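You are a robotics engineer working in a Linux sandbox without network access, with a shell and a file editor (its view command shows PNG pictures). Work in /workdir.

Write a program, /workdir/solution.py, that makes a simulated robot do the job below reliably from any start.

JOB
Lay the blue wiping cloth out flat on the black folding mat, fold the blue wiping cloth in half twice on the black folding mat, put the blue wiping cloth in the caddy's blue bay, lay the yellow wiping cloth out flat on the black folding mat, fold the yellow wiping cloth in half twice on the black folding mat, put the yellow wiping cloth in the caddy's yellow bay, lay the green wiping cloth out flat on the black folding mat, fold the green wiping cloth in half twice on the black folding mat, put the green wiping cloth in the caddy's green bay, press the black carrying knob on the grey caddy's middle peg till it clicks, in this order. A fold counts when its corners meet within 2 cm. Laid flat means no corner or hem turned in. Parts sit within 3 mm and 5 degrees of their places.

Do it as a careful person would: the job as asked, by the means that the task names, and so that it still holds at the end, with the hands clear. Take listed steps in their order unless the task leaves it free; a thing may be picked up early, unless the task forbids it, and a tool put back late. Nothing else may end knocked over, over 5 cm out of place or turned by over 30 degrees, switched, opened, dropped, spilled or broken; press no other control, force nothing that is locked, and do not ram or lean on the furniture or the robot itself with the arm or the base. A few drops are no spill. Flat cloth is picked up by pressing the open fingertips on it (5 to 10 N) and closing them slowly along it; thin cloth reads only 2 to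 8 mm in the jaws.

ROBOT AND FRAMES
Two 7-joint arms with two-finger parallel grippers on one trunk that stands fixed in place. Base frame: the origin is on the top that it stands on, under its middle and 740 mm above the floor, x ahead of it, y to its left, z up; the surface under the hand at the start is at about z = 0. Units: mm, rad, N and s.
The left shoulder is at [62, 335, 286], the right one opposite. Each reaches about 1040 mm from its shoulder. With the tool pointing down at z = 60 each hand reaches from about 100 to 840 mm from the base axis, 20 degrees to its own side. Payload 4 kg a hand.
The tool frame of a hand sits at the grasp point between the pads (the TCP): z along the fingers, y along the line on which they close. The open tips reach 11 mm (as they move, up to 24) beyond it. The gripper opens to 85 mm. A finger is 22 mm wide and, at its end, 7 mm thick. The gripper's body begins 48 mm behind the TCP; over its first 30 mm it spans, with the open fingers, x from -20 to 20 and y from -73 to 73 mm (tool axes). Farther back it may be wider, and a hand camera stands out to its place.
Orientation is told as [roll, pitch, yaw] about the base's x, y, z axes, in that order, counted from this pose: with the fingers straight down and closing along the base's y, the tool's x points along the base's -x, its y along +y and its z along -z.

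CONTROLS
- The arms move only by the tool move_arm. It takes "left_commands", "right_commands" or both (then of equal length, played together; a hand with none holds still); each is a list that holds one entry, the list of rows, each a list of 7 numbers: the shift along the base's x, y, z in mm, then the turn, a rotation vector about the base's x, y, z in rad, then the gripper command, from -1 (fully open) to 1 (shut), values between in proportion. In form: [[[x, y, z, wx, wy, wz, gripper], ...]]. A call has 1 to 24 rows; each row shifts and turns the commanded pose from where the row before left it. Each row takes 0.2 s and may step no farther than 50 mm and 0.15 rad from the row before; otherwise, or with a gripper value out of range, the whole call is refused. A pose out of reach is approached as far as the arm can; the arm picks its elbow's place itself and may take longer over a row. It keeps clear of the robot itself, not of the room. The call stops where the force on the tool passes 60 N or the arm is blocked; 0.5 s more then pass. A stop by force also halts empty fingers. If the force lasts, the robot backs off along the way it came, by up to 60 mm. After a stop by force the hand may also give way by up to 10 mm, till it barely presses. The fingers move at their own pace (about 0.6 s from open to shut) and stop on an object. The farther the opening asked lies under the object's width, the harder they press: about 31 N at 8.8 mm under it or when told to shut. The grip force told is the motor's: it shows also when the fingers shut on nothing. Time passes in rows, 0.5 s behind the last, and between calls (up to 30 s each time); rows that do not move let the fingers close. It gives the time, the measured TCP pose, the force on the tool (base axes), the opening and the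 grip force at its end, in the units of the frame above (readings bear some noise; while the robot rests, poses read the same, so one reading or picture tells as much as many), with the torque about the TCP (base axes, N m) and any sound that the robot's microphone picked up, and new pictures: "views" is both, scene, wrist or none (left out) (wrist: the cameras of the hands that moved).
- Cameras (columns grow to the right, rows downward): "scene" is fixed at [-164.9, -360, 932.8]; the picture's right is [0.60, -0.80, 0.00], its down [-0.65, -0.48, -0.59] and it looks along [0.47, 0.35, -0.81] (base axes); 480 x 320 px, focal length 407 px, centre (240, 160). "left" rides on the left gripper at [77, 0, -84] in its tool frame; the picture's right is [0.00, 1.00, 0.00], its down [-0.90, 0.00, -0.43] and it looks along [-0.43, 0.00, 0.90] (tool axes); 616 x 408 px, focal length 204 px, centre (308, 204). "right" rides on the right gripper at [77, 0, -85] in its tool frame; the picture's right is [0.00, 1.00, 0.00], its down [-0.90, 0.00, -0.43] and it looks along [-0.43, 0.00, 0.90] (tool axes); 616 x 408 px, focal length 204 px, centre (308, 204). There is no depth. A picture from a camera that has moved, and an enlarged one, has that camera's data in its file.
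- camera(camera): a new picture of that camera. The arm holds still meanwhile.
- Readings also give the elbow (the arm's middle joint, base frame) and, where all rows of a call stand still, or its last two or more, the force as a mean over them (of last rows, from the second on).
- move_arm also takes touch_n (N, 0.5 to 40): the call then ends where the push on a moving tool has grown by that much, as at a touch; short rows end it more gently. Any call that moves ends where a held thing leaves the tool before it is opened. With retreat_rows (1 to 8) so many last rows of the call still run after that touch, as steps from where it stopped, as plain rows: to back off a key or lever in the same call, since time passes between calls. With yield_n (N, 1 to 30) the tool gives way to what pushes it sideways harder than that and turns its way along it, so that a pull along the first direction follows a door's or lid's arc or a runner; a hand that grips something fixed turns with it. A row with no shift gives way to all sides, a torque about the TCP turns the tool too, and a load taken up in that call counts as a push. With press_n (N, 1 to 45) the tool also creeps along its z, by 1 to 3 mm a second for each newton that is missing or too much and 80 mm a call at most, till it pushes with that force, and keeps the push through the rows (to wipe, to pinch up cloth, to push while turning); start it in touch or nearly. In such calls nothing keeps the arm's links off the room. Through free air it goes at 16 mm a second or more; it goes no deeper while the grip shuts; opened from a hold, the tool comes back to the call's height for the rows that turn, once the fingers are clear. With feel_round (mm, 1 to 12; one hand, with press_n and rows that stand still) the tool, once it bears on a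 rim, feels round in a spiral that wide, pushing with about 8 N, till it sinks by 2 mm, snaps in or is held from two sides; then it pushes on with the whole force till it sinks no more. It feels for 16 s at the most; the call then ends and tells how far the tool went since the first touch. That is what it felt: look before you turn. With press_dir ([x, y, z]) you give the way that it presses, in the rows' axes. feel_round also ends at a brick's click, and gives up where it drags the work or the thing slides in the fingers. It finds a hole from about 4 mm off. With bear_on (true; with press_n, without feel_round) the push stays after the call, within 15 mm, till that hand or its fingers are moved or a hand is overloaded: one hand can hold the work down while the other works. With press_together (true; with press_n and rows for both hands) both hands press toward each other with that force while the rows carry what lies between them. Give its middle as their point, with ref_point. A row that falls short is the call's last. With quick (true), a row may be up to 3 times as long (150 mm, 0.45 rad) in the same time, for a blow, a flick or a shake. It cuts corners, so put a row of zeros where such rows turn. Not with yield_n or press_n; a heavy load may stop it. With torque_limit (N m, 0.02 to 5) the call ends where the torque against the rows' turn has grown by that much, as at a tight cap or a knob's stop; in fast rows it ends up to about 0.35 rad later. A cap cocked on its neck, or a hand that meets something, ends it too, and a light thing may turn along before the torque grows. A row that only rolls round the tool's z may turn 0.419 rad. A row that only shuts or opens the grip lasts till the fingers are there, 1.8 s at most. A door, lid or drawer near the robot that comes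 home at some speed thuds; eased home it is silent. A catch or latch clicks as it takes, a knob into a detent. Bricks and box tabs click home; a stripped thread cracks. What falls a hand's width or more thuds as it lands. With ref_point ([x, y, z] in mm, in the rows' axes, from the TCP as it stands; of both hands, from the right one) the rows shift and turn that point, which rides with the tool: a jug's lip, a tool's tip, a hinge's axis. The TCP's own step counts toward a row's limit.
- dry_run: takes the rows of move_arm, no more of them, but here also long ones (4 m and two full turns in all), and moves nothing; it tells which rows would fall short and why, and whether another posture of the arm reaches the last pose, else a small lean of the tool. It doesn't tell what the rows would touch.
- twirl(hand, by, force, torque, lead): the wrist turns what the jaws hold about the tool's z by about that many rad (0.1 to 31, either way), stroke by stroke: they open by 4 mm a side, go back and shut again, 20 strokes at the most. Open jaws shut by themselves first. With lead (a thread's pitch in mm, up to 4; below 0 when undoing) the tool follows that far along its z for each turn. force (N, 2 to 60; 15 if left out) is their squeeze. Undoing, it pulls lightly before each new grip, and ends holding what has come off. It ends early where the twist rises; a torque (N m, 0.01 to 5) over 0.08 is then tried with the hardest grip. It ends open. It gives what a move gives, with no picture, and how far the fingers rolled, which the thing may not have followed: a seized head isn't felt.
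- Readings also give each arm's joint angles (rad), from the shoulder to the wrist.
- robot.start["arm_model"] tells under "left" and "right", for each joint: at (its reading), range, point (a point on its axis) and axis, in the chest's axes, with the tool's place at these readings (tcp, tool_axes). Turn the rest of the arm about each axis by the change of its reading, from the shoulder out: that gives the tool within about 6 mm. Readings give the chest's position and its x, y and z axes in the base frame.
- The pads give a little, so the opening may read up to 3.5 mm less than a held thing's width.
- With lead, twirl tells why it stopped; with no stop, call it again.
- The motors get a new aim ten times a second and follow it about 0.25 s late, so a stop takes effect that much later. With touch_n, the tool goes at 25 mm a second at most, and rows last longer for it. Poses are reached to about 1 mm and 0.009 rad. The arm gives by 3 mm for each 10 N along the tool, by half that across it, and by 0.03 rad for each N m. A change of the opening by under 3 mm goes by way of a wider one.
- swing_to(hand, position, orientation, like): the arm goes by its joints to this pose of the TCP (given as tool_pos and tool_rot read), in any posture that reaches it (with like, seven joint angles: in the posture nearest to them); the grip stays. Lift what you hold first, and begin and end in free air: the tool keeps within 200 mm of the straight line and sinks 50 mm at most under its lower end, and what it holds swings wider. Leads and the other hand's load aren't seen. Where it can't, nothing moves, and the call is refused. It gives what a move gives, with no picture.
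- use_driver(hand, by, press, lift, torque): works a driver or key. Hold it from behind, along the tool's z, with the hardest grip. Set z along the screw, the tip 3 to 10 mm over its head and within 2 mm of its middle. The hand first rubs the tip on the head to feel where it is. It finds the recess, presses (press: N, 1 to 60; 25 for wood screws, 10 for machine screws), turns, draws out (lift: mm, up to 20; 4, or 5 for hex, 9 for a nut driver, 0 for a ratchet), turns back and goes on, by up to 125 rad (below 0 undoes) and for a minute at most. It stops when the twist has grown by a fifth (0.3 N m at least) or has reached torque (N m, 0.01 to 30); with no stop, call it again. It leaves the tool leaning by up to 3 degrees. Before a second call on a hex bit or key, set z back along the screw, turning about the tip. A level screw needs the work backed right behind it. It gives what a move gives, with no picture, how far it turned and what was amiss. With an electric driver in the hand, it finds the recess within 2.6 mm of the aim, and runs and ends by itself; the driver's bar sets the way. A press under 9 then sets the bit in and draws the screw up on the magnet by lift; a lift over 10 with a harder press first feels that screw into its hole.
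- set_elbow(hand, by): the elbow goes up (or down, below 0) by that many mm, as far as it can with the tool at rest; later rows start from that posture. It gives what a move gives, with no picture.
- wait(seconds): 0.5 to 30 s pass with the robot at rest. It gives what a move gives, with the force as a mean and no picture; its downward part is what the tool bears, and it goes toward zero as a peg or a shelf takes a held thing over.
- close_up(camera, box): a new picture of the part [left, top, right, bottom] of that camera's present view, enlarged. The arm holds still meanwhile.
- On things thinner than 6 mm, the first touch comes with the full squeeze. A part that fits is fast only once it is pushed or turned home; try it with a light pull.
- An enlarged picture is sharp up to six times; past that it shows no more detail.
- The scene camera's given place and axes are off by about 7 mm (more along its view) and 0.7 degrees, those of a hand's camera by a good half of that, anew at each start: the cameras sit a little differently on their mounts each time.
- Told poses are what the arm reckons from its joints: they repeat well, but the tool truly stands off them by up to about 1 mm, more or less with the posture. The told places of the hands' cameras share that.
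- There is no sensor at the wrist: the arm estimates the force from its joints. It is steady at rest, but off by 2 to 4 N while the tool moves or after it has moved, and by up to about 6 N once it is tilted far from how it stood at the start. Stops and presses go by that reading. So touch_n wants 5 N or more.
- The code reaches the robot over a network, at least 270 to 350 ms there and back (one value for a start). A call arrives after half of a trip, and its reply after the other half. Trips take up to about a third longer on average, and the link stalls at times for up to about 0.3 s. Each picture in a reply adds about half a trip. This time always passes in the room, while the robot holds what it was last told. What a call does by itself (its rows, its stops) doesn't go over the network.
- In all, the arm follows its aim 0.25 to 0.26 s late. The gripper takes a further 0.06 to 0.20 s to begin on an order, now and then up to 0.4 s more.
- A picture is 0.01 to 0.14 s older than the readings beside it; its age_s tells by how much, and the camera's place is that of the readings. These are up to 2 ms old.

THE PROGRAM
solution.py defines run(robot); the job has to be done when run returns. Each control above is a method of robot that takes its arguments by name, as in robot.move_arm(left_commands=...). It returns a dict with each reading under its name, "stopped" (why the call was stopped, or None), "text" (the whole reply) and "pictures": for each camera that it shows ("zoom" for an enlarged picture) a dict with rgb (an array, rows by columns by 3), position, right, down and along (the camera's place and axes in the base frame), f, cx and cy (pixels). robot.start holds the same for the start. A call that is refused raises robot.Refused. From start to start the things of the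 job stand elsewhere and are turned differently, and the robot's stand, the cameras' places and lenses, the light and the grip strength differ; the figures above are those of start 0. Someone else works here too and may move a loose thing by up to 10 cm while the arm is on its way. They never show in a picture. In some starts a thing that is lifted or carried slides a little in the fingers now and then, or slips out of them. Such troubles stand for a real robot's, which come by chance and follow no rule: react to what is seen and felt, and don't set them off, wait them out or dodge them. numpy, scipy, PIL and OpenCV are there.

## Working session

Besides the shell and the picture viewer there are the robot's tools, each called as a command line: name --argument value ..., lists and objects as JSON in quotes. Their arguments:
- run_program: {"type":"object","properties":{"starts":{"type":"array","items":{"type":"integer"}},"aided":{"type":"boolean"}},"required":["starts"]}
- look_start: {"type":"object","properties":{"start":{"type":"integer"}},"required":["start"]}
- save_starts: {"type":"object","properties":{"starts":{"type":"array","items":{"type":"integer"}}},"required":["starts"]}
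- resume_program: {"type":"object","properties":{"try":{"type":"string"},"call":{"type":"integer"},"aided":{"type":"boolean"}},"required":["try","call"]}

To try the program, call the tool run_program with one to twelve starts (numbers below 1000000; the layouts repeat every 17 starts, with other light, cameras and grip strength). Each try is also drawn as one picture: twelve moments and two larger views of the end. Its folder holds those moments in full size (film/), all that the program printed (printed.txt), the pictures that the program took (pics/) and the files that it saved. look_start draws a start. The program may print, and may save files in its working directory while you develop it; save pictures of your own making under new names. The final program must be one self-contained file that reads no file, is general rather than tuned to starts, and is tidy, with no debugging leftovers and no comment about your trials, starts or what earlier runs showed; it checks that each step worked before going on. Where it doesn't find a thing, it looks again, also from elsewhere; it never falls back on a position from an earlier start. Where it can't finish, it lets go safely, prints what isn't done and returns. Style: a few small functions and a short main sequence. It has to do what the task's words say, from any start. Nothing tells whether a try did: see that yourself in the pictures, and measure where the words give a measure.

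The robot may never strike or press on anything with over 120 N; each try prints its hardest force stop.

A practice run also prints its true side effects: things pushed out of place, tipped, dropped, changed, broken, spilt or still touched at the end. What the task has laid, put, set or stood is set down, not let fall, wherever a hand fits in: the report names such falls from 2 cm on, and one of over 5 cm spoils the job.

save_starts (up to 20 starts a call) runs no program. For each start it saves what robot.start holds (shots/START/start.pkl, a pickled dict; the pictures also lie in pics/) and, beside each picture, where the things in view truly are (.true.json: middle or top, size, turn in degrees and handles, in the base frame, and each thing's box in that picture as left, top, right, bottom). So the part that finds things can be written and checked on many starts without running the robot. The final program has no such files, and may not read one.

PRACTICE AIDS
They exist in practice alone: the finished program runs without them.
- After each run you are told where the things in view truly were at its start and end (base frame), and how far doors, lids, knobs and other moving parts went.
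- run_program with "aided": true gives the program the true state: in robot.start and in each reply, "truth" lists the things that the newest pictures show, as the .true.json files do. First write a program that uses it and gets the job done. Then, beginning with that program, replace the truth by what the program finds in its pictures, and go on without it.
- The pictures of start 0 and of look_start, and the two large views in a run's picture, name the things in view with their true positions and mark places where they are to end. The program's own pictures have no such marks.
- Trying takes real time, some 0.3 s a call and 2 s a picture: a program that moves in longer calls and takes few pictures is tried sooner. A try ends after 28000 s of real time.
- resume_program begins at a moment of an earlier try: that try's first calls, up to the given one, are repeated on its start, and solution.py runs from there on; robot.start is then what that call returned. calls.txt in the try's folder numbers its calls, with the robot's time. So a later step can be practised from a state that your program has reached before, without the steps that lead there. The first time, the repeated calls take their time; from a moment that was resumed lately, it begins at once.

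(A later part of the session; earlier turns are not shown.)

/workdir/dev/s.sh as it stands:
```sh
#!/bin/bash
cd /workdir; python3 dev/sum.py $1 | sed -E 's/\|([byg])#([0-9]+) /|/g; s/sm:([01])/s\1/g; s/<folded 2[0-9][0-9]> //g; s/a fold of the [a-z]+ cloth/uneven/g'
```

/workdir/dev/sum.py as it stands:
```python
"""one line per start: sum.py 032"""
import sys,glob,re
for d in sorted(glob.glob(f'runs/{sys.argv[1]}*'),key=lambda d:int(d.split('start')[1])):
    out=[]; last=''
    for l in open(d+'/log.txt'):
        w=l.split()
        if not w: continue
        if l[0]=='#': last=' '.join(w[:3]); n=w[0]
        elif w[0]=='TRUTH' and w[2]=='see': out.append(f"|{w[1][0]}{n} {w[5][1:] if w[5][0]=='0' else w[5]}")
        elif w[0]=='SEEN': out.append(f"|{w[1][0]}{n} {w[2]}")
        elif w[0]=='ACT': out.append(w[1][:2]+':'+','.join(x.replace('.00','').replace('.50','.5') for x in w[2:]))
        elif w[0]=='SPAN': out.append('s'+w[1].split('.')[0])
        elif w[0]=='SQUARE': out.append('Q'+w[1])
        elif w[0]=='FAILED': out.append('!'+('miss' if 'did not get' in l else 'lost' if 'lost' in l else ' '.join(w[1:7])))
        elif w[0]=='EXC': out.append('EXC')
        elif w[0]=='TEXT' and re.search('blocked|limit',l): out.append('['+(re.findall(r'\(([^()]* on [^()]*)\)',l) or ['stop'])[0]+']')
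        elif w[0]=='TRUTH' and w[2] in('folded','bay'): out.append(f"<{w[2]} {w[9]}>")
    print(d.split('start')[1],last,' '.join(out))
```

```bash
cd /workdir; cat > dev/t10.py <<'E'
import glob,re,sys,numpy as np
def sp3(c): return np.linalg.norm(c[:,None]-c[None],axis=2).max()
def halves(c,top):
    d=c[top].mean(0)-c[~top].mean(0); return f'({d[0]:.0f},{d[1]:.0f})'
for d in sorted(glob.glob(f'runs/{sys.argv[1]}*')):
    k=0; out=''
    for l in open(d+'/log.txt'):
        if l[0]=='#': n=int(l.split()[0][1:])
        if 'ACT fold' in l: k=1; out=d.split('start')[1]+f' #{n}'; f=0
        if not k: continue
        w=l.split()
        if 'FOLDED' in l:
            f+=1
            if f==2: out+=f' {w[1]} {w[2]}'
        if w and w[0] in('GRIP','CLAMP'): out+=f' {w[0][0].lower()}{float(w[1]):.1f}'
        if 'TRUTH' in l: c=np.array(eval(w[3]),float)
        if 'TRUTH' in l and ' folded ' in l:
            D=np.sort(np.linalg.norm(c[:,None]-c[None],axis=2),1)
            if f==1: top=c[:,1]<c[:,1].mean()
            out+=f' {w[1][0]} f1={D[:,1].max():.0f}' if f==1 else f' #{n} f2={sp3(c):.0f}{halves(c,top)}'
        if 'ACT stow' in l: out+=' | '+','.join(w[2:]); f=3
        if f==3 and 'PINCHED' in l: out+=' o'+w[1][1:4]
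        if f==3 and 'TRUTH' in l and w[2] in('pinch','clamp','up','laid'): out+=f' {w[2][0]}={sp3(c):.0f}'
        if 'TRUTH' in l and ' bay ' in l: out+=f' BAY {w[9]}/{sp3(c):.0f} op{w[5]} z{w[7]}'
        if 'STOWED' in l: print(out,*w[1:4]); k=0
        if 'FAILED' in l: print(out,l.strip()[:50]); k=0
E
python3 dev/t10.py 084; dev/s.sh 084 | cut -c1-330
```

```text
0 #110 b f1=9 g2.2 c2.2 [131,126] 0.96 #143 f2=15(-2,6) | E,14 o4.3 p=15 u=44 BAY 48/48 op0.25 z30 [127,145] 0.90 [4,13]
0 #207 y f1=8 g2.2 c2.2 [132,130] 0.97 #240 f2=13(-9,0) | E,8 o0.7 p=13 u=154 BAY 155/156 op0.23 z55 [154,148] 0.79 [9,10]
0 #291 g f1=7 g2.2 c2.2 [129,126] 0.96 #324 f2=12(-5,7) | E,14 o4] p=11 u=17 BAY 10/11 op0.26 z23 [128,129] 0.93 [0.99,2.21]
10 #127 b f1=28 g2.1 c2.1 [138,130] 0.86 #160 f2=18(-10,3) | E,8 o3.9 p=18 u=29 BAY 31/36 op0.26 z30 [128,140] 0.93 [2,9]
10 #224 y f1=92 FAILED a fold of the yellow cloth is uneven
10 #317 g f1=19 g2.1 c2.1 [128,126] 0.96 #349 f2=7(-0,-1) | E,20 o0.5 p=7 FAILED a move was stopped: stopped in row 1 (left 
11 #100 b f1=8 g2.0 c2.0 [132,129] 0.96 #133 f2=13(-4,-5) | W,21 g2.0 c3.2 c=15 u=38 BAY 32/39 op0.27 z31 [126,141] 0.95 [-3,-10]
11 #271 FAILED a hand lost its hold or was stopped on the 
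11 #340 g f1=13 g2.0 c2.0 [129,128] 0.96 #373 f2=9(-4,-2) | E,20 o3.2 p=8 u=28 BAY 18/26 op0.24 z27 [123,134] 0.92 [-3,9]
12 #299 y f1=92 FAILED a fold of the yellow cloth is uneven
14 #95 b f1=12 g2.0 c2.0 [128,129] 0.96 #128 f2=13(-1,-2) | O,21 o5.2 p=31 u=24 l=29 BAY 20/22 op0.25 z24 [130,134] 0.92 [-2.34,-6.58]
14 #178 y f1=9 g2.0 c2.4 [129,128] 0.96 #211 f2=15(2,-5) | O,21 o6] p=16 u=18 l=18 BAY 36/37 op0.23 z41 [150,124] 0.85 [-11,-4]
14 #276 g f1=16 g2.0 c2.0 [130,128] 0.96 #309 f2=13(-3,6) | E,8 o4] p=12 u=16 BAY 16/16 op0.26 z21 [127,132] 0.92 [-4.42,5.37]
2 #94 b f1=9 g2.1 c2.1 [131,129] 0.95 #127 f2=16(-4,-4) | E,14 o3.7 p=16 u=39 BAY 21/22 op0.24 z34 [125,140] 0.93 [0,10]
2 #387 g f1=8 g2.1 c2.1 [131,125] 0.96 #420 f2=16(-4,-10) | W,21 g2.1 c2.8 c=17 u=27 BAY 17/21 op0.27 z25 [129,133] 0.91 [-4.87,-4.22]
4 #161 b f1=19 g2.0 c2.0 [131,133] 0.96 #194 f2=25(-2,20) | E,8 o2.7 p=20 u=51 BAY 46/46 op0.21 z43 [120,143] 0.89 [2,12]
4 #263 y f1=11 g2.0 c2.0 [137,132] 0.95 #296 f2=19(-10,13) | E,8 o4.4 p=16 u=35 BAY 31/32 op0.25 z33 [127,139] 0.93 [-2.01,7.51]
5 #114 b f1=11 g2.0 c2.0 [128,127] 0.96 #147 f2=18(-1,16) | E,8 o4] p=16 u=26 BAY 21/21 op0.26 z27 [126,133] 0.95 [3.07,7.5]
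5 #224 y f1=7 g2.0 c2.0 [130,127] 0.97 #257 f2=12(-2,-2) | E,14 o2] p=12 FAILED a hand lost its hold or was stopped on the 
6 #70 b f1=6 g1.6 c2.0 [131,129] 0.96 #103 f2=24(2,2) | O,21 o2.4 p=33 u=36 l=41 BAY 34/36 op0.26 z27 [127,144] 0.89 [2.12,-7.85]
7 #64 b f1=8 g1.9 c1.9 [130,127] 0.97 #97 f2=13(-4,-6) | E,20 o0.8 p=13 u=132 FAILED a hand lost its hold or was stopped on the 
7 #241 y f1=6 g1.9 c1.9 [130,128] 0.97 #274 f2=11(-5,-4) | E,20 o1.9 p=10 u=49 BAY 10/25 op0.25 z31 [129,152] 0.95 [-2,14]
7 #322 g f1=10 g1.9 c1.9 [128,124] 0.96 #355 f2=10(-2,2) | E,14 o2.9 p=10 u=48 BAY 36/36 op0.25 z29 [128,135] 0.95 [3.02,7.5]
9 #71 b f1=8 g2.1 c2.1 [128,127] 0.97 #104 f2=8(-5,-2) | O,21 o3.8 p=23 u=24 l=29 BAY 23/24 op0.25 z22 [127,140] 0.88 [2.17,-6.73]
9 #164 y f1=8 g2.1 c2.1 [130,131] 0.95 #197 f2=18(0,13) | E,8 o3.8 p=17 u=32 BAY 33/34 op0.26 z33 [129,130] 0.94 [4.83,1.23]
9 #259 g f1=17 g2.1 c2.1 [131,127] 0.95 #292 f2=17(-6,9) | E,14 o2.8 p=16 u=32 BAY 18/18 op0.26 z25 [124,140] 0.95 [0,11]
0 #339 [1666] t=959.0 |.40 li:10,1 s128 |.73 li:10,1 s144 |.77 Q3 li:10,1 s189 |.95 Q3 li:10,1 s174 |.93 li:10,1 s201 |.96 Q2 s1 |1.00 Q4 fo:12 <folded 13> st:E,14 <bay 48> !the blue cloth does not lie |.41 dr:60 |.52 li:10,1 s146 |.93 Q4 li:10,1 s200 |.97 Q4 s1 |.98 Q4 fo:12 <folded 12> st:E,8 <bay 155> !the yellow cloth does n
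1 #159 [727] t=407.8 |.39 li:10,1 s208 |.77 Q2 li:10,1 !a move was stopped: stopped in |.75 Q2 li:10,1 !a move was stopped: stopped in |.46 li:10,1 [stop] !a move was stopped: stopped in |.37 li:10,1 !a move was stopped: stopped in |.20 dr:60 !a move was stopped: stopped in |.28 li:10,1 [stop] !a move was stopped: stopped in |.2
2 #445 [1711] t=1164.2 |.44 li:10,1 s204 |.67 li:10,1 s179 |.92 Q3 li:10,1 s182 |.93 Q3 li:10,1 s204 |.95 Q2 s1 |.99 Q4 fo:17 <folded 10> st:E,14 <bay 21> |.42 dr:60 !miss |.43 dr:60 |.59 li:10,1 s210 |.86 Q4 s0 |.95 Q3 un:0,12,0 |.94 Q3 s0 |.93 Q3 to:0,12,0 |.94 Q3 s1 |.95 Q3 s0 |.96 Q4 s1 |.95 Q3 li:10,1 !miss |.89 Q4 s1 |.95 
4 #433 [1725] t=1114.3 |.40 li:10,1 s153 |.75 Q3 li:10,1 s200 |.94 Q2 s1 |.94 Q3 to:3,-8,1 |.93 Q3 s1 |.94 Q3 un:3,-6,1 |.93 Q3 s1 |.98 Q3 li:10,1 s209 |.96 Q4 s0 |.96 Q4 s1 |.97 Q4 s0 |.96 Q4 li:10,1 s206 |.98 Q3 s0 |.98 Q4 fo:12 <folded 25> st:E,8 <bay 46> !the blue cloth does not lie |.32 dr:60 |.59 li:10,1 s157 |.88 Q2 li:10
5 #422 [1893] t=1111.6 |.42 li:10,1 s264 |.36 li:10,1 s158 |.41 li:10,1 s190 |.53 li:10,1 s193 |.92 Q4 s1 |.96 Q3 to:1,15,1 |.94 Q4 s0 |.95 Q4 fo:17 <folded 18> st:E,8 <bay 21> |.33 dr:60 |.45 li:10,1 s141 |.64 li:10,1 s186 |.96 Q3 s0 |.96 Q4 s1 |.99 Q4 fo:12 <folded 7> st:E,14 !lost |.36 dr:60 |.35 li:10,1 s162 |.53 li:10,1 s15
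6 #410 [1971] t=1104.5 |.32 li:10,1 s205 |.68 li:10,1 s190 |.92 Q4 s1 |.96 Q3 to:3,6,1 |.97 Q4 fo:12 <folded 19> st:O,21 <bay 34> !the blue cloth does not lie |.43 dr:60 |.38 li:10,1 s219 |.87 Q2 to:0,15,1 |.88 Q2 to:1,19,1 |.89 Q2 s1 |.92 Q1 li:10,1 !a move was stopped: stopped in |.59 li:10,1 s185 |.89 Q2 to:1,19,1 |.90 Q3 to:
7 #370 [1598] t=939.6 |.41 li:10,1 s204 |.85 Q3 li:10,1 s195 |.95 Q4 s1 |1.00 Q4 fo:12 <folded 12> st:E,20 !lost |.39 dr:60 |.52 li:10,1 s139 |.75 li:10,1 s196 |.97 Q3 s1 |1.00 Q3 un:3,6,0 |.98 Q3 s1 |.99 Q4 fo:17 <folded 10> st:E,20 <bay 10> !the yellow cloth does not lie |.39 dr:60 |.66 li:10,1 s200 |.93 Q4 s1 |.98 Q4 fo:17 <f
9 #307 [1432] t=877.7 |.39 li:10,1 s191 |.79 li:10,1 s201 |.93 Q2 s0 |.98 Q3 to:2,8,1 |.97 Q4 fo:12 <folded 6> st:O,21 <bay 23> |.42 dr:60 |.85 Q4 li:10,1 s192 |.90 Q4 s0 |.99 Q4 s1 |1.00 Q4 fo:17 <folded 18> st:E,8 <bay 33> |.39 dr:60 |.49 li:10,1 s131 |.78 Q4 li:10,1 s193 |.90 Q4 s0 |1.00 Q4 fo:12 <folded 17> st:E,14 <bay 18>
10 #371 [1700] t=1026.0 |.41 li:10,1 s219 |.71 li:10,1 s188 |.89 Q2 li:10,1 s192 |.95 li:10,1 s210 |.96 li:10,1 s207 |.94 li:10,1 s177 |.92 Q3 s0 |.98 Q3 to:2,21,1 |.98 Q4 fo:12 <folded 13> st:E,8 <bay 31> |.42 dr:60 |.55 li:10,1 s172 |.80 Q3 li:10,1 s198 |.98 Q2 s1 |.99 Q4 fo:17 !uneven |.39 dr:60 !a move was stopped: stopped i
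11 #388 [1749] t=1056.4 |.40 li:10,1 !a move was stopped: stopped in |.48 li:10,1 !a move was stopped: stopped in |.52 li:10,1 s139 |.71 li:10,1 s200 |.95 Q4 s0 |.99 Q4 s1 |.99 Q4 fo:12 <folded 9> st:W,21 <bay 32> |.46 dr:60 |.42 li:10,1 s197 |.93 Q2 li:10,1 s210 !lost |.30 dr:60 |.45 li:10,1 s156 |.64 li:10,1 s129 |.78 li:10,1 
12 #409 [1903] t=1100.9 |.41 li:10,1 !a move was stopped: stopped in |.45 li:10,1 s171 !lost |.21 dr:60 !miss |.22 dr:60 |.38 li:10,1 s187 |.59 li:10,1 s186 |.86 Q2 li:10,1 s187 |.83 Q3 li:10,1 s191 |.85 Q2 li:10,1 s175 |.93 Q2 li:10,1 !a move was stopped: stopped in |.96 Q2 to:2,16,1 |.96 Q3 s0 |.98 Q3 li:10,1 !a move was stopp
14 #324 [1512] t=900.5 |.40 li:10,1 s132 |.70 li:10,1 s198 |.90 Q3 s1 |.96 Q3 un:1,-5,0 |.97 Q3 s1 |.97 Q3 to:1,-2,0 |.97 Q4 fo:17 <folded 5> st:O,21 <bay 20> |.39 dr:60 |.66 li:10,1 s190 |.96 Q3 s0 |.97 Q4 fo:17 <folded 12> st:O,21 <bay 36> !the yellow cloth does not lie |.42 dr:60 |.45 li:10,1 !a move was stopped: stopped in |
```

```bash
cd /workdir && wc -l src/* && cat src/a_hands.py
```

```text
  195 src/a_hands.py
  206 src/b_see.py
  123 src/c_look.py
  320 src/d_cloth.py
  195 src/e_fold.py
   89 src/f_knob.py
 1128 total
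"""Lays out, folds and stows three wiping cloths, then presses the carrying knob onto the caddy."""
import itertools
import re

import cv2
import numpy as np
from scipy.ndimage import gaussian_filter1d
from scipy.spatial.transform import Rotation

HANDS = ("left", "right")
SIGN = {"left": 1, "right": -1}
SHOULDER = {hand: np.array([62.0, 335.0 * SIGN[hand], 286.0]) for hand in HANDS}
TIP = 24.0  # from the grasp point to the shut fingertips
WRIST = 334.0  # from the fingertips to the wrist joint
NEAREST = 256.0  # how near the wrist can come to its shoulder
UPPER_ARM, FOREARM = 465.0, 350.0  # the left upper arm may not lean back
LEFTMOST = 298.0  # a wrist farther left than this brings the elbow to the room's wall
CAMERA = np.array([-77.0, 0.0, 109.0])  # a hand's camera from its fingertips, at yaw 0
CAMERA_AXES = np.array([[0, 1, 0], [0.903, 0, 0.43], [0.43, 0, -0.903]])
SIDE = 245.0  # of a cloth
FOLD_LINE = 385.0  # how far ahead a fold must lie for both hands to lean over it
WALL = 38.0  # height of the caddy's walls
HUES = {"blue": (195, 240), "yellow": (40, 70), "green": (105, 165)}
X, Y = np.eye(2)
QUARTER = np.pi / 2


class Failed(Exception):
    """A step could not be done."""


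def length(vector):
    return np.linalg.norm(vector, axis=-1)


def unit(vector):
    return vector / max(length(vector), 1e-9)


def cross(a, b):
    return a[..., 0] * b[..., 1] - a[..., 1] * b[..., 0]


def across(vector):
    return np.array([-vector[1], vector[0]])


def bearing(vector):
    return np.arctan2(vector[1], vector[0])


def heading(angle):
    return np.array([np.cos(angle), np.sin(angle)])


# ---------------------------------------------------------------- moving
# A pose is [x, y, z of the fingertips, yaw, lean along x, lean along y, gap between the fingers].

def attitude(pose):
    return Rotation.from_rotvec([pose[5], -pose[4], 0]) * Rotation.from_euler("z", pose[3])


def behind(pose, distance):
    """The point on the tool's axis that far behind the fingertips."""
    return pose[:3] + attitude(pose).apply([0, 0, distance])


def shortening(gap):
    """How much shorter the open fingers are than the shut ones."""
    return 13.5 * (gap / 85) ** 2.7


def within_reach(hand, pose):
    """The pose, leaning as far as it must to keep the arm off the room's wall and the wrist off the shoulder."""
    def cramped():
        wrist = behind(pose, WRIST) - SHOULDER[hand]
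        return length(wrist) < NEAREST or (hand == "left" and length(wrist - (0, 0, UPPER_ARM)) < FOREARM)

    pose = pose.copy()
    while behind(pose, WRIST)[1] > LEFTMOST:
        pose[5] += 0.005
    while cramped():
        pose[4:6] += 0.005 * unit((SHOULDER[hand] - behind(pose, WRIST))[:2])
    return pose


def wrist_turn(hand, place, yaw):
    """How far the wrist is from the start of its one full turn."""
    return SIGN[hand] * (yaw - bearing(place - SHOULDER[hand][:2])) % (2 * np.pi)


def wrist_yaw(hand, place, yaw):
    """The same yaw, counted within the wrist's one full turn."""
    return bearing(place - SHOULDER[hand][:2]) + SIGN[hand] * wrist_turn(hand, place, yaw)


class Hands:
    """Moves the hands through poses and takes pictures with their cameras."""

    def __init__(self, robot):
        self.robot, self.reading, self.clicked = robot, robot.start, False
        self.aim = {hand: np.array([0, 0, 0, 0, 0, 0, 85.0]) for hand in HANDS}
        self.aim = {hand: self.measured(hand) for hand in HANDS}
        self.camera_error = {hand: np.zeros(3) for hand in HANDS}

    def measured(self, hand):
        turn = Rotation.from_euler("xyz", self.reading[hand + "_tool_rot"])
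        axis = turn.apply([0, 0, -1])
        lean = unit(axis[:2]) * np.arccos(min(1.0, -axis[2]))
        yaw = (Rotation.from_rotvec([-lean[1], lean[0], 0]) * turn).as_rotvec()[2]
        yaw += 2 * np.pi * np.round((self.aim[hand][3] - yaw) / (2 * np.pi))
        return np.r_[self.reading[hand + "_tool_pos"] + TIP * axis, yaw, lean, self.aim[hand][6]]

    def place(self, hand):
        return self.aim[hand][:2].copy()

    def opening(self, hand):
        return self.reading[hand + "_opening"]

    def holding(self, which):
        return all(self.opening(hand) > 0.35 and self.reading[hand + "_finger_force"] > 0.45 for hand in which)

    def to(self, hand, place=None, z=None, yaw=None, lean=None, gap=None):
        """The hand's pose with some of its parts replaced."""
        pose = self.aim[hand].copy()
        for part, value in ((slice(0, 2), place), (2, z), (3, yaw), (slice(4, 6), lean), (6, gap)):
            if value is not None:
                pose[part] = value
        return pose

    def move(self, paths, step=45.0, least=1, **options):
        """Takes each hand through its list of poses, in rows of at most step mm."""
        fast = step > 50
        tracks = {hand: [self.measured(hand)] for hand in paths}
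        for goals in zip(*paths.values()):
            legs = np.array([goal - tracks[hand][-1] for hand, goal in zip(paths, goals)])
            turn = (abs(legs[:, 3]) + length(legs[:, 4:6])).max() / (0.3 if fast else 0.11)
            count = int(np.ceil(max(least, turn, length(legs[:, :3]).max() / step)))
            for hand, goal in zip(paths, goals):
                tracks[hand] += list(np.linspace(tracks[hand][-1], goal, count + 1)[1:])
        rows = {}
        for hand, track in tracks.items():
            track = track[:1] + [within_reach(hand, pose) for pose in track[1:]]
            rows[hand + "_commands"] = [
                np.r_[behind(b, TIP) - behind(a, TIP), (attitude(b) * attitude(a).inv()).as_rotvec(),
                      np.clip(1 - b[6] / 42.5, -1, 1)].tolist() for a, b in zip(track, track[1:])]
        for first in range(0, len(track) - 1, 24):
            part = {name: [every[first:first + 24]] for name, every in rows.items()}
            self.reading = self.robot.move_arm(**part, **options, **({"quick": True} if fast else {}))
            self.clicked |= bool(re.search(r"heard:.*(snap|click)", self.reading["text"]))
            if self.reading["stopped"]:
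                break
        arrived = True
        for hand in paths:
            self.aim[hand] = paths[hand][-1].copy()
            reached = self.measured(hand)[:3]
            if "press_n" in options or self.reading["stopped"] or length(reached - self.aim[hand][:3]) > 12:
                self.aim[hand][:3], arrived = reached, False
        if self.reading["stopped"] and not options:
            self.aim.update({hand: self.measured(hand) for hand in paths})
            raise Failed(f"a move was stopped: {self.reading['stopped']}")
        return arrived

    def swing(self, hand, place, z, yaw):
        """Goes there by the joints, with the elbow up."""
        like = [-SIGN[hand] * bearing(place - SHOULDER[hand][:2]), 0.4, 0, 1.6, 0, 1.2,
                np.pi - wrist_turn(hand, place, yaw)]
        goal = self.to(hand, place, z, wrist_yaw(hand, place, yaw), lean=0)
        pose = within_reach(hand, goal)
        self.reading = self.robot.swing_to(hand=hand, position=behind(pose, TIP).tolist(),
                                           orientation=attitude(pose).as_euler("xyz").tolist(),
                                           like=[float(angle) for angle in like])
        self.aim[hand] = goal

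    def travel(self, hand, place, z, yaw, gap=None, lean=0):
        """Takes a hand there, by its joints if it has far to turn or its elbow has sunk."""
        yaw, joints = wrist_yaw(hand, place, yaw), self.reading[hand + "_joint angles"]
        roll = abs(np.pi - wrist_turn(hand, place, yaw) - joints[6])
        sunk = abs(joints[4]) > 0.45 or abs(joints[2]) > 1.2 or (hand == "left" and joints[2] < -0.4)
        if max(abs(yaw - self.aim[hand][3]), roll - 0.8) > 1.2 or sunk:
            self.swing(hand, place, max(z, 150), yaw)
        goal = self.to(hand, place, z, yaw, lean, gap)
        if not np.allclose(goal, self.aim[hand]):
            self.move({hand: [goal]}, step=80 if max(place[1], self.aim[hand][1]) < 330 else 30)

    def picture(self, hand, point, radius):
        """An enlarged picture of what lies within radius of a point."""
        pose = self.measured(hand)
        square = point + radius * np.array([[1, 1, 0], [1, -1, 0], [-1, 1, 0], [-1, -1, 0]])
        rays = (attitude(pose).inv().apply(square - pose[:3]) - CAMERA) @ CAMERA_AXES.T
        pixels = np.clip((308, 204) + 204 * rays[:, :2] / np.maximum(rays[:, 2:], 1), 0, (616, 408))
        box = [int(edge) for edge in np.r_[pixels.min(0), pixels.max(0)]]
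        picture = dict(self.robot.close_up(camera=hand, box=box)["pictures"]["zoom"])
        picture["position"] = picture["position"] - attitude(pose).apply(self.camera_error[hand])
        return picture
```

```bash
cd /workdir && cat src/e_fold.py && cat dev/vars.py && cat dev/skip.py
```

```text
# ---------------------------------------------------------------- folding and stowing

def see_folded(bench, colour, size):
    """The folded cloth, if it has the size that an even fold gives."""
    tag(colour + '_fold')  #D
    cloth = bench.see_cloth(colour, radius=160)
    box = cloth.box
    dbg('FOLDED', box.size, box.filled, box.angle, box.centre, cloth.spread * 100); tr('folded'); tag('')  #D
    if abs(box.size - size).max() > 22 or box.filled < 0.85:
        raise Failed(f"a fold of the {colour} cloth is uneven")
    return cloth


def see_corner(hands, hand, colour, guess, outward):
    """The cloth's corner near a guess, as a hand sees it from where it is."""
    tag('corner')  #D
    plan = Plan(hands.picture(hand, np.r_[guess, 4], 45), guess, 45)
    tag('')  #D
    for ring in plan.outlines(plan.coloured(colour), 200):
        dbg('CORNER', ring[(ring @ outward).argmax()], guess); tr('corner')  #D
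        return ring[(ring @ outward).argmax()]
    raise Failed(f"a corner of the {colour} cloth is not where it was")


def fold_once(hands, corners):
    """Lifts the cloth by both ends of a middle line, so that its halves hang together, and lays it down."""
    left, right = corners[:2].mean(0), corners[2:].mean(0)
    along = unit(left - right)
    dbg('ACT fold', V['nip'])  #D
    hover(hands, {"left": (left - 22 * along, bearing(-along)), "right": (right + 22 * along, bearing(-along))}, 44)
    pinch(hands, HANDS)
    carry(hands, {hand: [hands.to(hand, z=126)] for hand in HANDS}, 15)
    ahead = (FOLD_LINE - corners[:, 0].mean()) * X
    drape(hands, {hand: hands.place(hand) + ahead for hand in HANDS}, -across(along),
          [(170, 120), (120, 96), (66, 67), (23, 36), (0, 10)])
    let_go(hands, HANDS)


def jaw(hands, hand, place, z, lean, gap, yaw=None):
    """The pose of a leaning hand that has the tip of its lower finger there."""
    pose = hands.to(hand, place, z, yaw, lean, gap)
    tips = attitude(pose).apply([[0, side * gap / 2, shortening(gap)] for side in (1, -1)])
    pose[:3] -= tips[tips[:, 2].argmin()]
    return pose


def nip(hands, hand, edge, inward):
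    """Scoops up a folded edge with one finger and shuts the other on it."""
    hover(hands, {hand: (edge, closing_yaw(hand, edge, inward))}, 30, 0.3 * inward)
    course = (-12, 25, 30), (-12, 3.8, 30), (3, 3.8, 26), (9, 14, 16), (V['nip'], 13, 0), (V['nip'], 13, 0)
    hands.move({hand: [jaw(hands, hand, edge + ahead * inward, z, 0.3 * inward, gap) for ahead, z, gap in course]}, least=3)
    dbg('GRIP', hands.opening(hand)); tr('grip')  #D


def clamp(hands, hand, cloth, colour, side, along, entry, place):
    """Takes all layers of the cloth's right edge, which the other hand raises by its far end.

    The lower finger goes in under it, and slides along to its place; both are measured from the near end."""
    other = HANDS[hand == "left"]
    nipped, corner, lean = hands.place(other), cloth.farthest(-side - along) + 8 * side, 0.75 * along
    carry(hands, {other: [hands.to(other, nipped - 12 * side + 10 * along, 70, lean=-0.6 * side - 0.25 * along)]}, 15)
    hands.travel(hand, corner + 45 * side - 30 * along, 70, bearing(side), 60, lean)
    corner, yaw = see_corner(hands, hand, colour, corner, -side - along), hands.aim[hand][3]
    entry, place = (corner + offset * side + 22 * along for offset in (entry, place))
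    hands.move({hand: [jaw(hands, hand, entry - 40 * along, 11, lean, 60, yaw - 0.35 * SIGN[hand])]}, step=20)
    hands.move({hand: [jaw(hands, hand, entry, 11, lean, 60), jaw(hands, hand, place, 11, lean, 60, yaw)]}, step=8)
    tag('z'); hands.picture(hand, hands.measured(hand)[:3], 70) if V.get('pics') else 0; tag(''); tr('in')  #D
    hands.move({hand: [jaw(hands, hand, place, 11, lean, gap) for gap in (45, 30, 15, 0, 0)],
                other: [hands.to(other, nipped + (8 - 0.3 * z) * side + 8 * along, z) for z in (55, 42, 30, 20, 15)]},
               least=2)
    let_go(hands, [other], 30)
    hands.move({other: [hands.to(other, nipped + 80 * side + 80 * along, 160, lean=0)]})
    tag('z'); hands.picture(hand, hands.measured(hand)[:3], 70) if V.get('pics') else 0; tag('')  #D
    dbg('CLAMP', hands.opening(hand), hands.place(hand)); tr('clamp')  #D


def fold_again(hands, strip, colour):
    """Takes the strip's right end over onto its left end, corner on corner."""
    side, along = strip.box.axes
    nip(hands, "left", strip.nearest(strip.farthest(side - along) + 22 * along), -side)
    clamp(hands, "right", strip, colour, side, along, 56, 24)
    hands.travel("left", np.array([560.0, 280.0]), 200, QUARTER)
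    start = hands.place("right")
    carry(hands, {"right": [hands.to("right", start + ahead * along, z, lean=lean * along)
                            for ahead, z, lean in ((20, 55, 0.75), (72, 85, 0.5), (122, 80, 0.2))]}, 15)
    end = see_corner(hands, "right", colour, strip.farthest(along - side), along - side) + 31 * side - V['end'] * along
    carry(hands, {"right": [hands.to("right", end - back * along, z, lean=lean * along)
                            for back, z, lean in ((30, 55, -0.2), (0, 14, -0.5))]}, 15)
    dbg('END', end); tr('end')  #D
    hands.move({"right": [hands.to("right", end + ahead * along, z, gap=20)
                          for ahead, z in ((0, 14), (25, 25), (40, 100))]}, least=3)


def land(hands, label, end):
    way = label.axes[1]
    course = [hands.to("left", label.centre + ahead * way, z, label.angle + np.pi, lean * way) for ahead, z, lean in
              ((60, 170, 0.7), (62, 125, 0.7), (32, 90, 0.7), (2, 60, 0.7), (-18, 35, 0.6), (end, 12, 0.45))]
    carry(hands, {"left": course[:2]}, 20)
    tr('up')  #D
    carry(hands, {"left": course[2:]}, 12)
    let_go(hands, ["left"], 20)


def stow(hands, bench, pack, label):
    side, along = pack.box.axes
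    dbg('ACT stow', V['kind'], V['end'])  #D
    if V['kind'] == 'E':
        edge = pack.nearest(pack.box.centre - 62 * along)
        hover(hands, {"left": (edge, bearing(-side))}, 36, 0.5 * along)
        hands.move({"left": [jaw(hands, "left", edge + (17 - 0.88 * gap) * along, z, 0.5 * along, gap)
                             for z, gap in ((35, 36), (7, 36), (7, 18), (8, 0), (8, 0))]}, least=4)
        dbg('PINCHED', [hands.opening('left')]); tr('pinch'); tag('z'); hands.picture('left', hands.measured('left')[:3], 70); tag('')  #D
        carry(hands, {"left": [hands.to("left", edge + ahead * along, z) for ahead, z in ((30, 60), (70, 120), (90, 170))]}, 15)
        return land(hands, label, -36)
    if V['kind'] == 'W':
        hands.travel("left", pack.centre + 100 * side + 240 * along, 150, bearing(-along))
        nip(hands, "right", pack.farthest(side - along), unit(along - side))
        clamp(hands, "left", pack, _ST['name'], -along, -side, 62, 56)
        carry(hands, {"left": [hands.to("left", hands.place("left") - back * side, z, lean=-lean * side)
                               for back, z, lean in ((25, 60, 0.75), (60, 120, 0.6), (80, 170, 0.4))]}, 15)
        park(hands, "right")
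        return land(hands, label, -33)
    outward, way = unit(along - side), unit(bench.caddy - label.centre)
    place = pack.box.centre + (pack.box.size * (-0.5, 0.5)) @ pack.box.axes - 24 * outward
    hover(hands, {"left": (place, bearing(outward))}, 78, 0.04 * outward)
    pinch(hands, ["left"], 3)
    tr('pinch')  #D
    carry(hands, {"left": [hands.to("left", place - back * outward, z) for back, z in ((10, 60), (20, 200))]}, 15)
    end = label.centre + 62 * way
    hands.travel("left", end - 120 * way, 200, bearing(way))
    drape(hands, {"left": end}, way, [(120, 120), (112, 70), (95, 35), (65, 14), (30, 9), (0, 8)])
    let_go(hands, ["left"], 36)
    tr('laid')  #D
    hands.move({"left": [hands.to("left", label.centre + ahead * way, z, gap=0)
                         for ahead in (0, 45, 76) for z in (60, 25, 11, 11, 60)]}, step=20, least=2)


def check_stowed(hands, colour, label):
    """The folded cloth must cover the label, lettering and all, and stand out little beyond it."""
    tag(colour + '_bay')  #D
    plan = Plan(look(hands, "left", label.centre, 130, height=240, turned=1), label.centre, 130, z=10)
    mask = plan.coloured(colour)
    rings, covered = plan.outlines(mask, 5000), mask[label.holds(plan.points, -8)].mean()
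    tr('bay'); tag('')  #D
    if rings: dbg('STOWED', Box(rings[0]).size, Box(rings[0]).filled, Box(rings[0]).centre - label.centre, covered, Cloth(plan, rings[0]).roughness(label.centre, 90))  #D
    if not (rings and covered > 0.97 and label.holds(rings[0], 22).all() and Box(rings[0]).size.max() < 142):
        raise Failed(f"the {colour} cloth does not lie folded in its bay")


def take_from_caddy(hands, bench, colour, chance):
    """Brings a cloth that lies badly in or on the caddy back to the mat."""
    park(hands, "right")
    for _ in range(5):
        tag(colour + '_back')  #D
        plan = Plan(look(hands, "left", bench.caddy, 200, turned=1), bench.caddy, 170, z=10)
        tag('')  #D
        mask, local = plan.coloured(colour), (plan.points - bench.caddy) @ bench.axes.T
        off_label = abs(local - bench.bays[colour]).max(2)
        strays = mask & (off_label > 68)
        if strays.sum() < 900 and mask[off_label < 52].mean() < 0.93:
            return
        room = np.minimum(cv2.distanceTransform(np.uint8(mask), cv2.DIST_L2, 3), 22) ** 4 * (1 + 4 * strays)
        room = np.float64(room * (abs(abs(local) - 82) < (48, 60)).all(2)).ravel() + 1e-9
        place = chance.choice(plan.points.reshape(-1, 2), p=room / room.sum())
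        try:
            hover(hands, {"left": (place, QUARTER)}, 44)
            hands.move({"left": [hands.to("left", z=5)]}, step=5, touch_n=6)
            pinch(hands, ["left"], hands.aim["left"][2])
            carry(hands, {"left": [hands.to("left", z=290), hands.to("left", bench.work - 100 * X, 290)]}, 30)
            drape(hands, {"left": bench.work + 60 * X}, X, [(213, 188), (76, 115), (0, 20)])
        except Failed:
            pass
        set_down(hands)


def put_away(hands, bench, colour, chance):
    """Lays one cloth flat, folds it and stows it, beginning anew if a step goes wrong."""
    for _ in range(V['tries']):
        try:
            corners = lay_flat(hands, bench, colour, chance)
            vary_fold()  #D
            fold_once(hands, corners)
            fold_again(hands, see_folded(bench, colour, (SIDE / 2, SIDE + 4)), colour)
            label = clear_bay(hands, bench, colour)
            pack = see_folded(bench, colour, (SIDE / 2, SIDE / 2))
            stow(hands, bench, pack, label)
            return check_stowed(hands, colour, label)
        except (Failed, hands.robot.Refused) as trouble:
            dbg('FAILED', trouble)  #D
            reason = trouble
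            set_down(hands)
            take_from_caddy(hands, bench, colour, chance)
    raise Failed(reason)

V = dict(colours=['blue', 'yellow', 'green'], rounds=20, tries=1, tmax=1000)
def _pick(*a): return a[_RNG.integers(len(a))]
def vary_lay():
    if _ST['t'] > V['tmax']: raise TimeoutError
    V['endz'] = 10; V['shake'] = 1; V['low'] = 60
def vary_fold():
    V['kind'], V['end'] = _pick(('E',8),('E',14),('E',20),('O',21),('W',21)); V['nip'] = _pick(12,17)
V['tmax']=1100
def press_knob_on(h,b): pass
def dump(hands,bench,colour):
    for _ in range(3):
        try:
            cl=bench.see_cloth(colour); hover(hands,{'left':(cl.centre,QUARTER)},70); pinch(hands,['left'])
            bay=bench.caddy+bench.bays[colour]*[1,1]
            carry(hands,{'left':[hands.to('left',z=230),hands.to('left',bay,230),hands.to('left',bay,50)]},45); let_go(hands,['left']); return
        except Failed: set_down(hands)
def put_away(hands,bench,colour,chance):
    try:
        c=lay_flat(hands,bench,colour,chance); vary_fold(); fold_once(hands,c); fold_again(hands, see_folded(bench, colour, (SIDE / 2, SIDE + 4)), colour); pack = see_folded(bench, colour, (SIDE / 2, SIDE / 2))
        park(hands,'right'); label=bench.see_bay(colour, around(bench.caddy - 20 * Y, 70))
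        stow(hands,bench,pack,label)
    except Failed as e:
        dbg('FAILED',e); set_down(hands); return dump(hands,bench,colour)
    try: check_stowed(hands,colour,label)
    except Failed as e: dbg('FAILED',e)
```

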